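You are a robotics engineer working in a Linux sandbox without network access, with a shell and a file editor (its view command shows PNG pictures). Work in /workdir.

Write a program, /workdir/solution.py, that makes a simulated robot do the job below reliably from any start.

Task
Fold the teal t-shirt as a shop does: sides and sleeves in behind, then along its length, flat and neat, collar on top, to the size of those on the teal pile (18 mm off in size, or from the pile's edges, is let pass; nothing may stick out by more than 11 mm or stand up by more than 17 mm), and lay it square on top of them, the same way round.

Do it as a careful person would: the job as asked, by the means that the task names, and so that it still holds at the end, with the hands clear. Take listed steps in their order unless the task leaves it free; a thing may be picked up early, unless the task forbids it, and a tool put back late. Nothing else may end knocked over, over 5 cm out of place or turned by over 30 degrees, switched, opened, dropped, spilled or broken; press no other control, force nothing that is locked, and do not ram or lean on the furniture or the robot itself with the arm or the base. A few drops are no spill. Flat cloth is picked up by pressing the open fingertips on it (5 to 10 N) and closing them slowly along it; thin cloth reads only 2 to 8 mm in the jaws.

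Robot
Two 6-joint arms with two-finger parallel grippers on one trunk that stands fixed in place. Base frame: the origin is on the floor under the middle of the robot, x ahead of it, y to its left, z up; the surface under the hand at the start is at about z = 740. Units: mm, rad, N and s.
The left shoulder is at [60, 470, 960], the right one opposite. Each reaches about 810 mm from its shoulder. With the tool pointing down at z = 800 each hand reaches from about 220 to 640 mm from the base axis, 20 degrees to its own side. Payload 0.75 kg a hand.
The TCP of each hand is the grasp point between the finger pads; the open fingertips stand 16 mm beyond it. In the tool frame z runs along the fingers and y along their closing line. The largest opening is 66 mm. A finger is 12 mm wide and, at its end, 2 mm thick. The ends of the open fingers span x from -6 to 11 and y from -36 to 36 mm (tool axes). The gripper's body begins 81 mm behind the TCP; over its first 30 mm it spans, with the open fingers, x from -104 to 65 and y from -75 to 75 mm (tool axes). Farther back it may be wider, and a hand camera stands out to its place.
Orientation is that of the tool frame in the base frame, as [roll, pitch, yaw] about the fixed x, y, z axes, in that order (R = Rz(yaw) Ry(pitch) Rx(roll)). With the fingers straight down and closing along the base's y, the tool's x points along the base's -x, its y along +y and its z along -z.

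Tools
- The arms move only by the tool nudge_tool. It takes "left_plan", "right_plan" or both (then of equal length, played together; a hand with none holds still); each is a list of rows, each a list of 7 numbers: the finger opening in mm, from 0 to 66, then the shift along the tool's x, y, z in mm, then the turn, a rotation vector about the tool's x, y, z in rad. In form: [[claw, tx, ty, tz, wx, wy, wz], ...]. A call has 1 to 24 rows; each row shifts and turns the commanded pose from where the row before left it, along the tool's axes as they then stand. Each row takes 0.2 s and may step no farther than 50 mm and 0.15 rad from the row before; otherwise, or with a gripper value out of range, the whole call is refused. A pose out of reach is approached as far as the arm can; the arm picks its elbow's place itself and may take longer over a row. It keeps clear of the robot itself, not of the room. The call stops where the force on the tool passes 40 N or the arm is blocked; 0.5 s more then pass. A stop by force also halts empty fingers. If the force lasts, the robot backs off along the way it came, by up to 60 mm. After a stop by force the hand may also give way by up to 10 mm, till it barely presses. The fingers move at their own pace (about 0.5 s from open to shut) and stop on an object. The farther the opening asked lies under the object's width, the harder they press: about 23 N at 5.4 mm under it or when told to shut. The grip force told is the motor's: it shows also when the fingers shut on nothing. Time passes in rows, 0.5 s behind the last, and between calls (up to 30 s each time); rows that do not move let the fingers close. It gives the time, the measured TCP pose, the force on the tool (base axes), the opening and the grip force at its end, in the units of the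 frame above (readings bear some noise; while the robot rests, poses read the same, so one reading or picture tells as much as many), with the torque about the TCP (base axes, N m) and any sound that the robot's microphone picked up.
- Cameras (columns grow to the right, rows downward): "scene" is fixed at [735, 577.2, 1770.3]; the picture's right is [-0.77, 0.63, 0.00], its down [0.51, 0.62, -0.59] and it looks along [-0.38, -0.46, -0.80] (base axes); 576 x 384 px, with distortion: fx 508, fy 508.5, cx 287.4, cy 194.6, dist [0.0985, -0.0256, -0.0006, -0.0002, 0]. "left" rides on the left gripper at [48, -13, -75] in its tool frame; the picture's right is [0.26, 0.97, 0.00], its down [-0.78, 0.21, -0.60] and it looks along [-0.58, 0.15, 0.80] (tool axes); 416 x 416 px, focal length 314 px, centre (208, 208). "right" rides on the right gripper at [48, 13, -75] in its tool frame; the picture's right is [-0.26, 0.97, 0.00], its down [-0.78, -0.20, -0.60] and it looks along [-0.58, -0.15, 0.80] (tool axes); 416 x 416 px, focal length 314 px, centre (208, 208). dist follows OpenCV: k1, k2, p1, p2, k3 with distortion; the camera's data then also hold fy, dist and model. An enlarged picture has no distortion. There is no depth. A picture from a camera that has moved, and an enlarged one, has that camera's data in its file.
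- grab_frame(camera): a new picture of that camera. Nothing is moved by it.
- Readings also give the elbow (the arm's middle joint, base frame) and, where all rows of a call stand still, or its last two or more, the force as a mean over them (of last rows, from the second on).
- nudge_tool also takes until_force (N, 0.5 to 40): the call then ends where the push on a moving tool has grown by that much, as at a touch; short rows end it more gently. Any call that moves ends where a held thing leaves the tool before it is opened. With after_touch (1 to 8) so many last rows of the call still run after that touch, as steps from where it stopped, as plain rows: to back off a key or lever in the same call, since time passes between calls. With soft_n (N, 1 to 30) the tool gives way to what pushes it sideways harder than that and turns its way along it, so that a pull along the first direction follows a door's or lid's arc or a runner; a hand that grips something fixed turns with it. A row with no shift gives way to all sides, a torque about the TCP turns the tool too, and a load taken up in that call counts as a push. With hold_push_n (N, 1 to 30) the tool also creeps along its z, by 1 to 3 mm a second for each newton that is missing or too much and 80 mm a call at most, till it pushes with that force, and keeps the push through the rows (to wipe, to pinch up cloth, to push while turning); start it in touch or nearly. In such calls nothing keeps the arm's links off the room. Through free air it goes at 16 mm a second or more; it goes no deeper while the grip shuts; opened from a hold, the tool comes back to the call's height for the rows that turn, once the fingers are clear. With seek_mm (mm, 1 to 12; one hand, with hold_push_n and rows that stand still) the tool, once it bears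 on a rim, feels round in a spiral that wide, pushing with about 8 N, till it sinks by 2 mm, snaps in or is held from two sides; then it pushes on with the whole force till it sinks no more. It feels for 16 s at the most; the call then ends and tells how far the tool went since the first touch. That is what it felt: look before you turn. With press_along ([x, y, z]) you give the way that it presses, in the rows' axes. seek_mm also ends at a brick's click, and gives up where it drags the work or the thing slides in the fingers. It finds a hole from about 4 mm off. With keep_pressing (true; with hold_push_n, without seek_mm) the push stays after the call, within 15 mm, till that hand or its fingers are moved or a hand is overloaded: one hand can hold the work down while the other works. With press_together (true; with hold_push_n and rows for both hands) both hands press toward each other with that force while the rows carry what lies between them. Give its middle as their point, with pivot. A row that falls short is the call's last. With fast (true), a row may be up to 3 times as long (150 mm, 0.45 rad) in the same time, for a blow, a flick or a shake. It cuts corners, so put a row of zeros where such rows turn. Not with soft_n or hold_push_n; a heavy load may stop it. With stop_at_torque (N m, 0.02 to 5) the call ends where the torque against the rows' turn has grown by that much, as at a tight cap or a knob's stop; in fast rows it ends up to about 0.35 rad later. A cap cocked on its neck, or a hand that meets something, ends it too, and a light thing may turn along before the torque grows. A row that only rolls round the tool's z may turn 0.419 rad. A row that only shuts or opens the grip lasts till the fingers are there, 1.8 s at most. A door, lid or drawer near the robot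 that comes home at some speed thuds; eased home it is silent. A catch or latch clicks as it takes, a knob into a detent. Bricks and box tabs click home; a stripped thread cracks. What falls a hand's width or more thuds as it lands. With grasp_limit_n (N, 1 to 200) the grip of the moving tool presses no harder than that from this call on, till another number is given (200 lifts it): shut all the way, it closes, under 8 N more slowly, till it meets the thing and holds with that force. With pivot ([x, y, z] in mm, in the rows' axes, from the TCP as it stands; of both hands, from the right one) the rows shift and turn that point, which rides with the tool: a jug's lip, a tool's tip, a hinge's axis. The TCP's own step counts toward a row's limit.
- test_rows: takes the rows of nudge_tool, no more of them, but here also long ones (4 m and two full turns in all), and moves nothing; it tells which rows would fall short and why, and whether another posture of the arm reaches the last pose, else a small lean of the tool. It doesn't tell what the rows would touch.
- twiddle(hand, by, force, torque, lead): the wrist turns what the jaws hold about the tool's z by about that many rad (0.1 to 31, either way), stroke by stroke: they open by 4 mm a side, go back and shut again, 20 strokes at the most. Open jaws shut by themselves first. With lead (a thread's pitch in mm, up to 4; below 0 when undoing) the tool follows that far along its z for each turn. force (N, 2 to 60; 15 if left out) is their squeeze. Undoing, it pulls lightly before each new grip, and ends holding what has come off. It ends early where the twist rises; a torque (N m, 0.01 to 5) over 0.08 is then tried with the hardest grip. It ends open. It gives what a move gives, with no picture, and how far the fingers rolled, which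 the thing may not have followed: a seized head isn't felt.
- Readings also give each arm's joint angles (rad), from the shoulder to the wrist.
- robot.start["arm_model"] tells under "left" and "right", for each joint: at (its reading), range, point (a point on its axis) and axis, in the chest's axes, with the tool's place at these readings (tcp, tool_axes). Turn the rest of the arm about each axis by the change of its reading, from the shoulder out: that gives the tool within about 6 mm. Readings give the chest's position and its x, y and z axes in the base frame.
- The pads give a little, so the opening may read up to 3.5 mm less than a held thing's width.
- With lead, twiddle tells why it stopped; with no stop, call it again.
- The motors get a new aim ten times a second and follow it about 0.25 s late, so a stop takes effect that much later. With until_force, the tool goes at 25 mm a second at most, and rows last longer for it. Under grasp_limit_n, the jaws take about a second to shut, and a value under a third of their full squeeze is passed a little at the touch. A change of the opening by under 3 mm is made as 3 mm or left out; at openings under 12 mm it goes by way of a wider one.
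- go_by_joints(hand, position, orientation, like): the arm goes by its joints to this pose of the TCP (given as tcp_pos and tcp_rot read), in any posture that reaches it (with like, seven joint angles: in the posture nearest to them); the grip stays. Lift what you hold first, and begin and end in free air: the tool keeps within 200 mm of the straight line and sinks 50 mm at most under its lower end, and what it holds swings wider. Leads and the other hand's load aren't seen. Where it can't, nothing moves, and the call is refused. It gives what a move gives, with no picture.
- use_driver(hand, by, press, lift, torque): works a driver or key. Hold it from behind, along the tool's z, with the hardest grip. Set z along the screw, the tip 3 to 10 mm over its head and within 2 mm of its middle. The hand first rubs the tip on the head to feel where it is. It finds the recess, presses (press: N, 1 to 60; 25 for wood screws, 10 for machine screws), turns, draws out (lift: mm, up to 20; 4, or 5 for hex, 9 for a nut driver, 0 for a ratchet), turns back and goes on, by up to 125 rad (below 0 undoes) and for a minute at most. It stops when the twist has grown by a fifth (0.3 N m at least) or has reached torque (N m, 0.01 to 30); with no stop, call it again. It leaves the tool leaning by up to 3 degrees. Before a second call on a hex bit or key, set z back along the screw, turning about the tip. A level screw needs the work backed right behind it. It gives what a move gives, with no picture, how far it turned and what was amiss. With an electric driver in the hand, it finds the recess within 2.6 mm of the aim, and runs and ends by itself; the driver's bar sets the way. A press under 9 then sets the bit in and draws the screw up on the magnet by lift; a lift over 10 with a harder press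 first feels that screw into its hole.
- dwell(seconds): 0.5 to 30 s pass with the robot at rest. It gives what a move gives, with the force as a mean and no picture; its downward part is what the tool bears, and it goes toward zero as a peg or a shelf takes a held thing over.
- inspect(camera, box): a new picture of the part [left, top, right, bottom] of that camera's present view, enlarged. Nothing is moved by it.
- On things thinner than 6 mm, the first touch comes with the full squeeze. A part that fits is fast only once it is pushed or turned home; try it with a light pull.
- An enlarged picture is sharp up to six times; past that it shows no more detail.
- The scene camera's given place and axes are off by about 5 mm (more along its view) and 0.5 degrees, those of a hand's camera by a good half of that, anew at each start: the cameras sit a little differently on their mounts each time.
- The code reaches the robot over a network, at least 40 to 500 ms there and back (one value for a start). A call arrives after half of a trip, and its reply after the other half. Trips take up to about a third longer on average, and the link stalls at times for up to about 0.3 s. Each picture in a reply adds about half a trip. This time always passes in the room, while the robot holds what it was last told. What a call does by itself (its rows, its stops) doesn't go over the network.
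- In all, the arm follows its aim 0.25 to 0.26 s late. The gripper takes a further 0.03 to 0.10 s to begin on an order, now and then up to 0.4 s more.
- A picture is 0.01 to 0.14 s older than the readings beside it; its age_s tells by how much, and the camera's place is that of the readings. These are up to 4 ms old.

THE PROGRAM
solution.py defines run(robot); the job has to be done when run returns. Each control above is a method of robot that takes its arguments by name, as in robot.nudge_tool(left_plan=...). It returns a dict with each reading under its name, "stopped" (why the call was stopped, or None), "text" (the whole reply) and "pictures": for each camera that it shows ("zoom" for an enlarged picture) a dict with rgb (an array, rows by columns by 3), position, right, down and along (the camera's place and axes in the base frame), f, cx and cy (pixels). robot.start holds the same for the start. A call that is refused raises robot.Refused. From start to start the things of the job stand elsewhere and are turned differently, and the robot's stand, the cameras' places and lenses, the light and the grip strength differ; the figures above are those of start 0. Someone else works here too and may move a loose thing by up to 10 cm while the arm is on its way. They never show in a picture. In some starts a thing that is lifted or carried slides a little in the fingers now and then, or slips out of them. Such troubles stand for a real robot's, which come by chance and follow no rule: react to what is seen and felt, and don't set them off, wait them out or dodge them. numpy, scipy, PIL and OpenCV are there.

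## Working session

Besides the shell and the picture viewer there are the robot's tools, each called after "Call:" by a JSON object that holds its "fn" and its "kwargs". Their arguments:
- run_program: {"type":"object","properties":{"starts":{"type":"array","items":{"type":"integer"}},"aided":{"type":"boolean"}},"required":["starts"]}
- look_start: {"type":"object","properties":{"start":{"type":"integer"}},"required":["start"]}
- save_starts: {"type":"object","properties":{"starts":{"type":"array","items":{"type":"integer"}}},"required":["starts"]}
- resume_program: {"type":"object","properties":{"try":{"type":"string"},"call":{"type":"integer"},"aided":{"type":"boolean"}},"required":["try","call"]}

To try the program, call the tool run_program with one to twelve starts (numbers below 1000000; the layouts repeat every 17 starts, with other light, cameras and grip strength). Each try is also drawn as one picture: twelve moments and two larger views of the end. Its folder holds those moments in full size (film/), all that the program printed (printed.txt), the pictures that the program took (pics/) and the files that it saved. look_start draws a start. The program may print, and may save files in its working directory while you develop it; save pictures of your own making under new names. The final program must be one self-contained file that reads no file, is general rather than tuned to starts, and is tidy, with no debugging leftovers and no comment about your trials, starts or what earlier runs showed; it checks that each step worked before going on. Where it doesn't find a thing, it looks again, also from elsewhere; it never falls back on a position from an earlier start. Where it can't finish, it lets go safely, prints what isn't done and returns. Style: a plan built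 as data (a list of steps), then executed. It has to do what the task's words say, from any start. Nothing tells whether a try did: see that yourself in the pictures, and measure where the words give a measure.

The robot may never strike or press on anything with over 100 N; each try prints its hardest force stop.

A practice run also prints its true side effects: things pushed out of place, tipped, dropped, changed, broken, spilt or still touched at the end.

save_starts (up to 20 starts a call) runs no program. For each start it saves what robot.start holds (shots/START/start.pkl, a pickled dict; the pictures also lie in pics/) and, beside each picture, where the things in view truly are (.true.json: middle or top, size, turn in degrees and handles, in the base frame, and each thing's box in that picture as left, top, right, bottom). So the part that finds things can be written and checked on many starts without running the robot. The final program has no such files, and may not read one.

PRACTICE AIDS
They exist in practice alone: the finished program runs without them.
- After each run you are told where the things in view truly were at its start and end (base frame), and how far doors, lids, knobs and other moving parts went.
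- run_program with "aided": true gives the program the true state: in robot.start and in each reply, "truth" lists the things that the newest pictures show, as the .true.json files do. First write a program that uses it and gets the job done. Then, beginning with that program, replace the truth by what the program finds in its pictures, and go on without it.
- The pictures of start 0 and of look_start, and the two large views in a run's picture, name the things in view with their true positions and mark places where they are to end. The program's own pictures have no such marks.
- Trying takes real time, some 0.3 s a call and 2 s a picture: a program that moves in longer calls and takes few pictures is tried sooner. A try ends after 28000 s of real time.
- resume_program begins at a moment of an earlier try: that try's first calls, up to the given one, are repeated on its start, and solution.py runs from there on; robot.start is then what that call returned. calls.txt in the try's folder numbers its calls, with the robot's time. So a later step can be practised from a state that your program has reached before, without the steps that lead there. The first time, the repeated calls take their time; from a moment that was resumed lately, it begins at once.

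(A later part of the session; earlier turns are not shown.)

View /tmp/a.png

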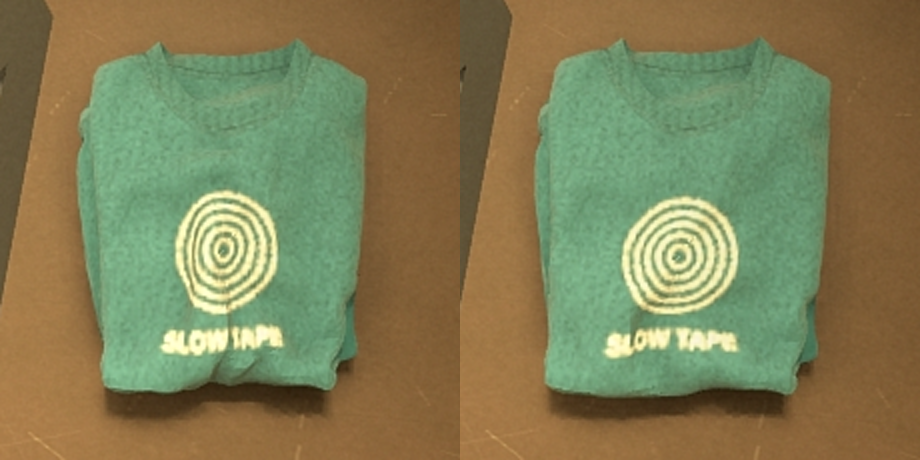

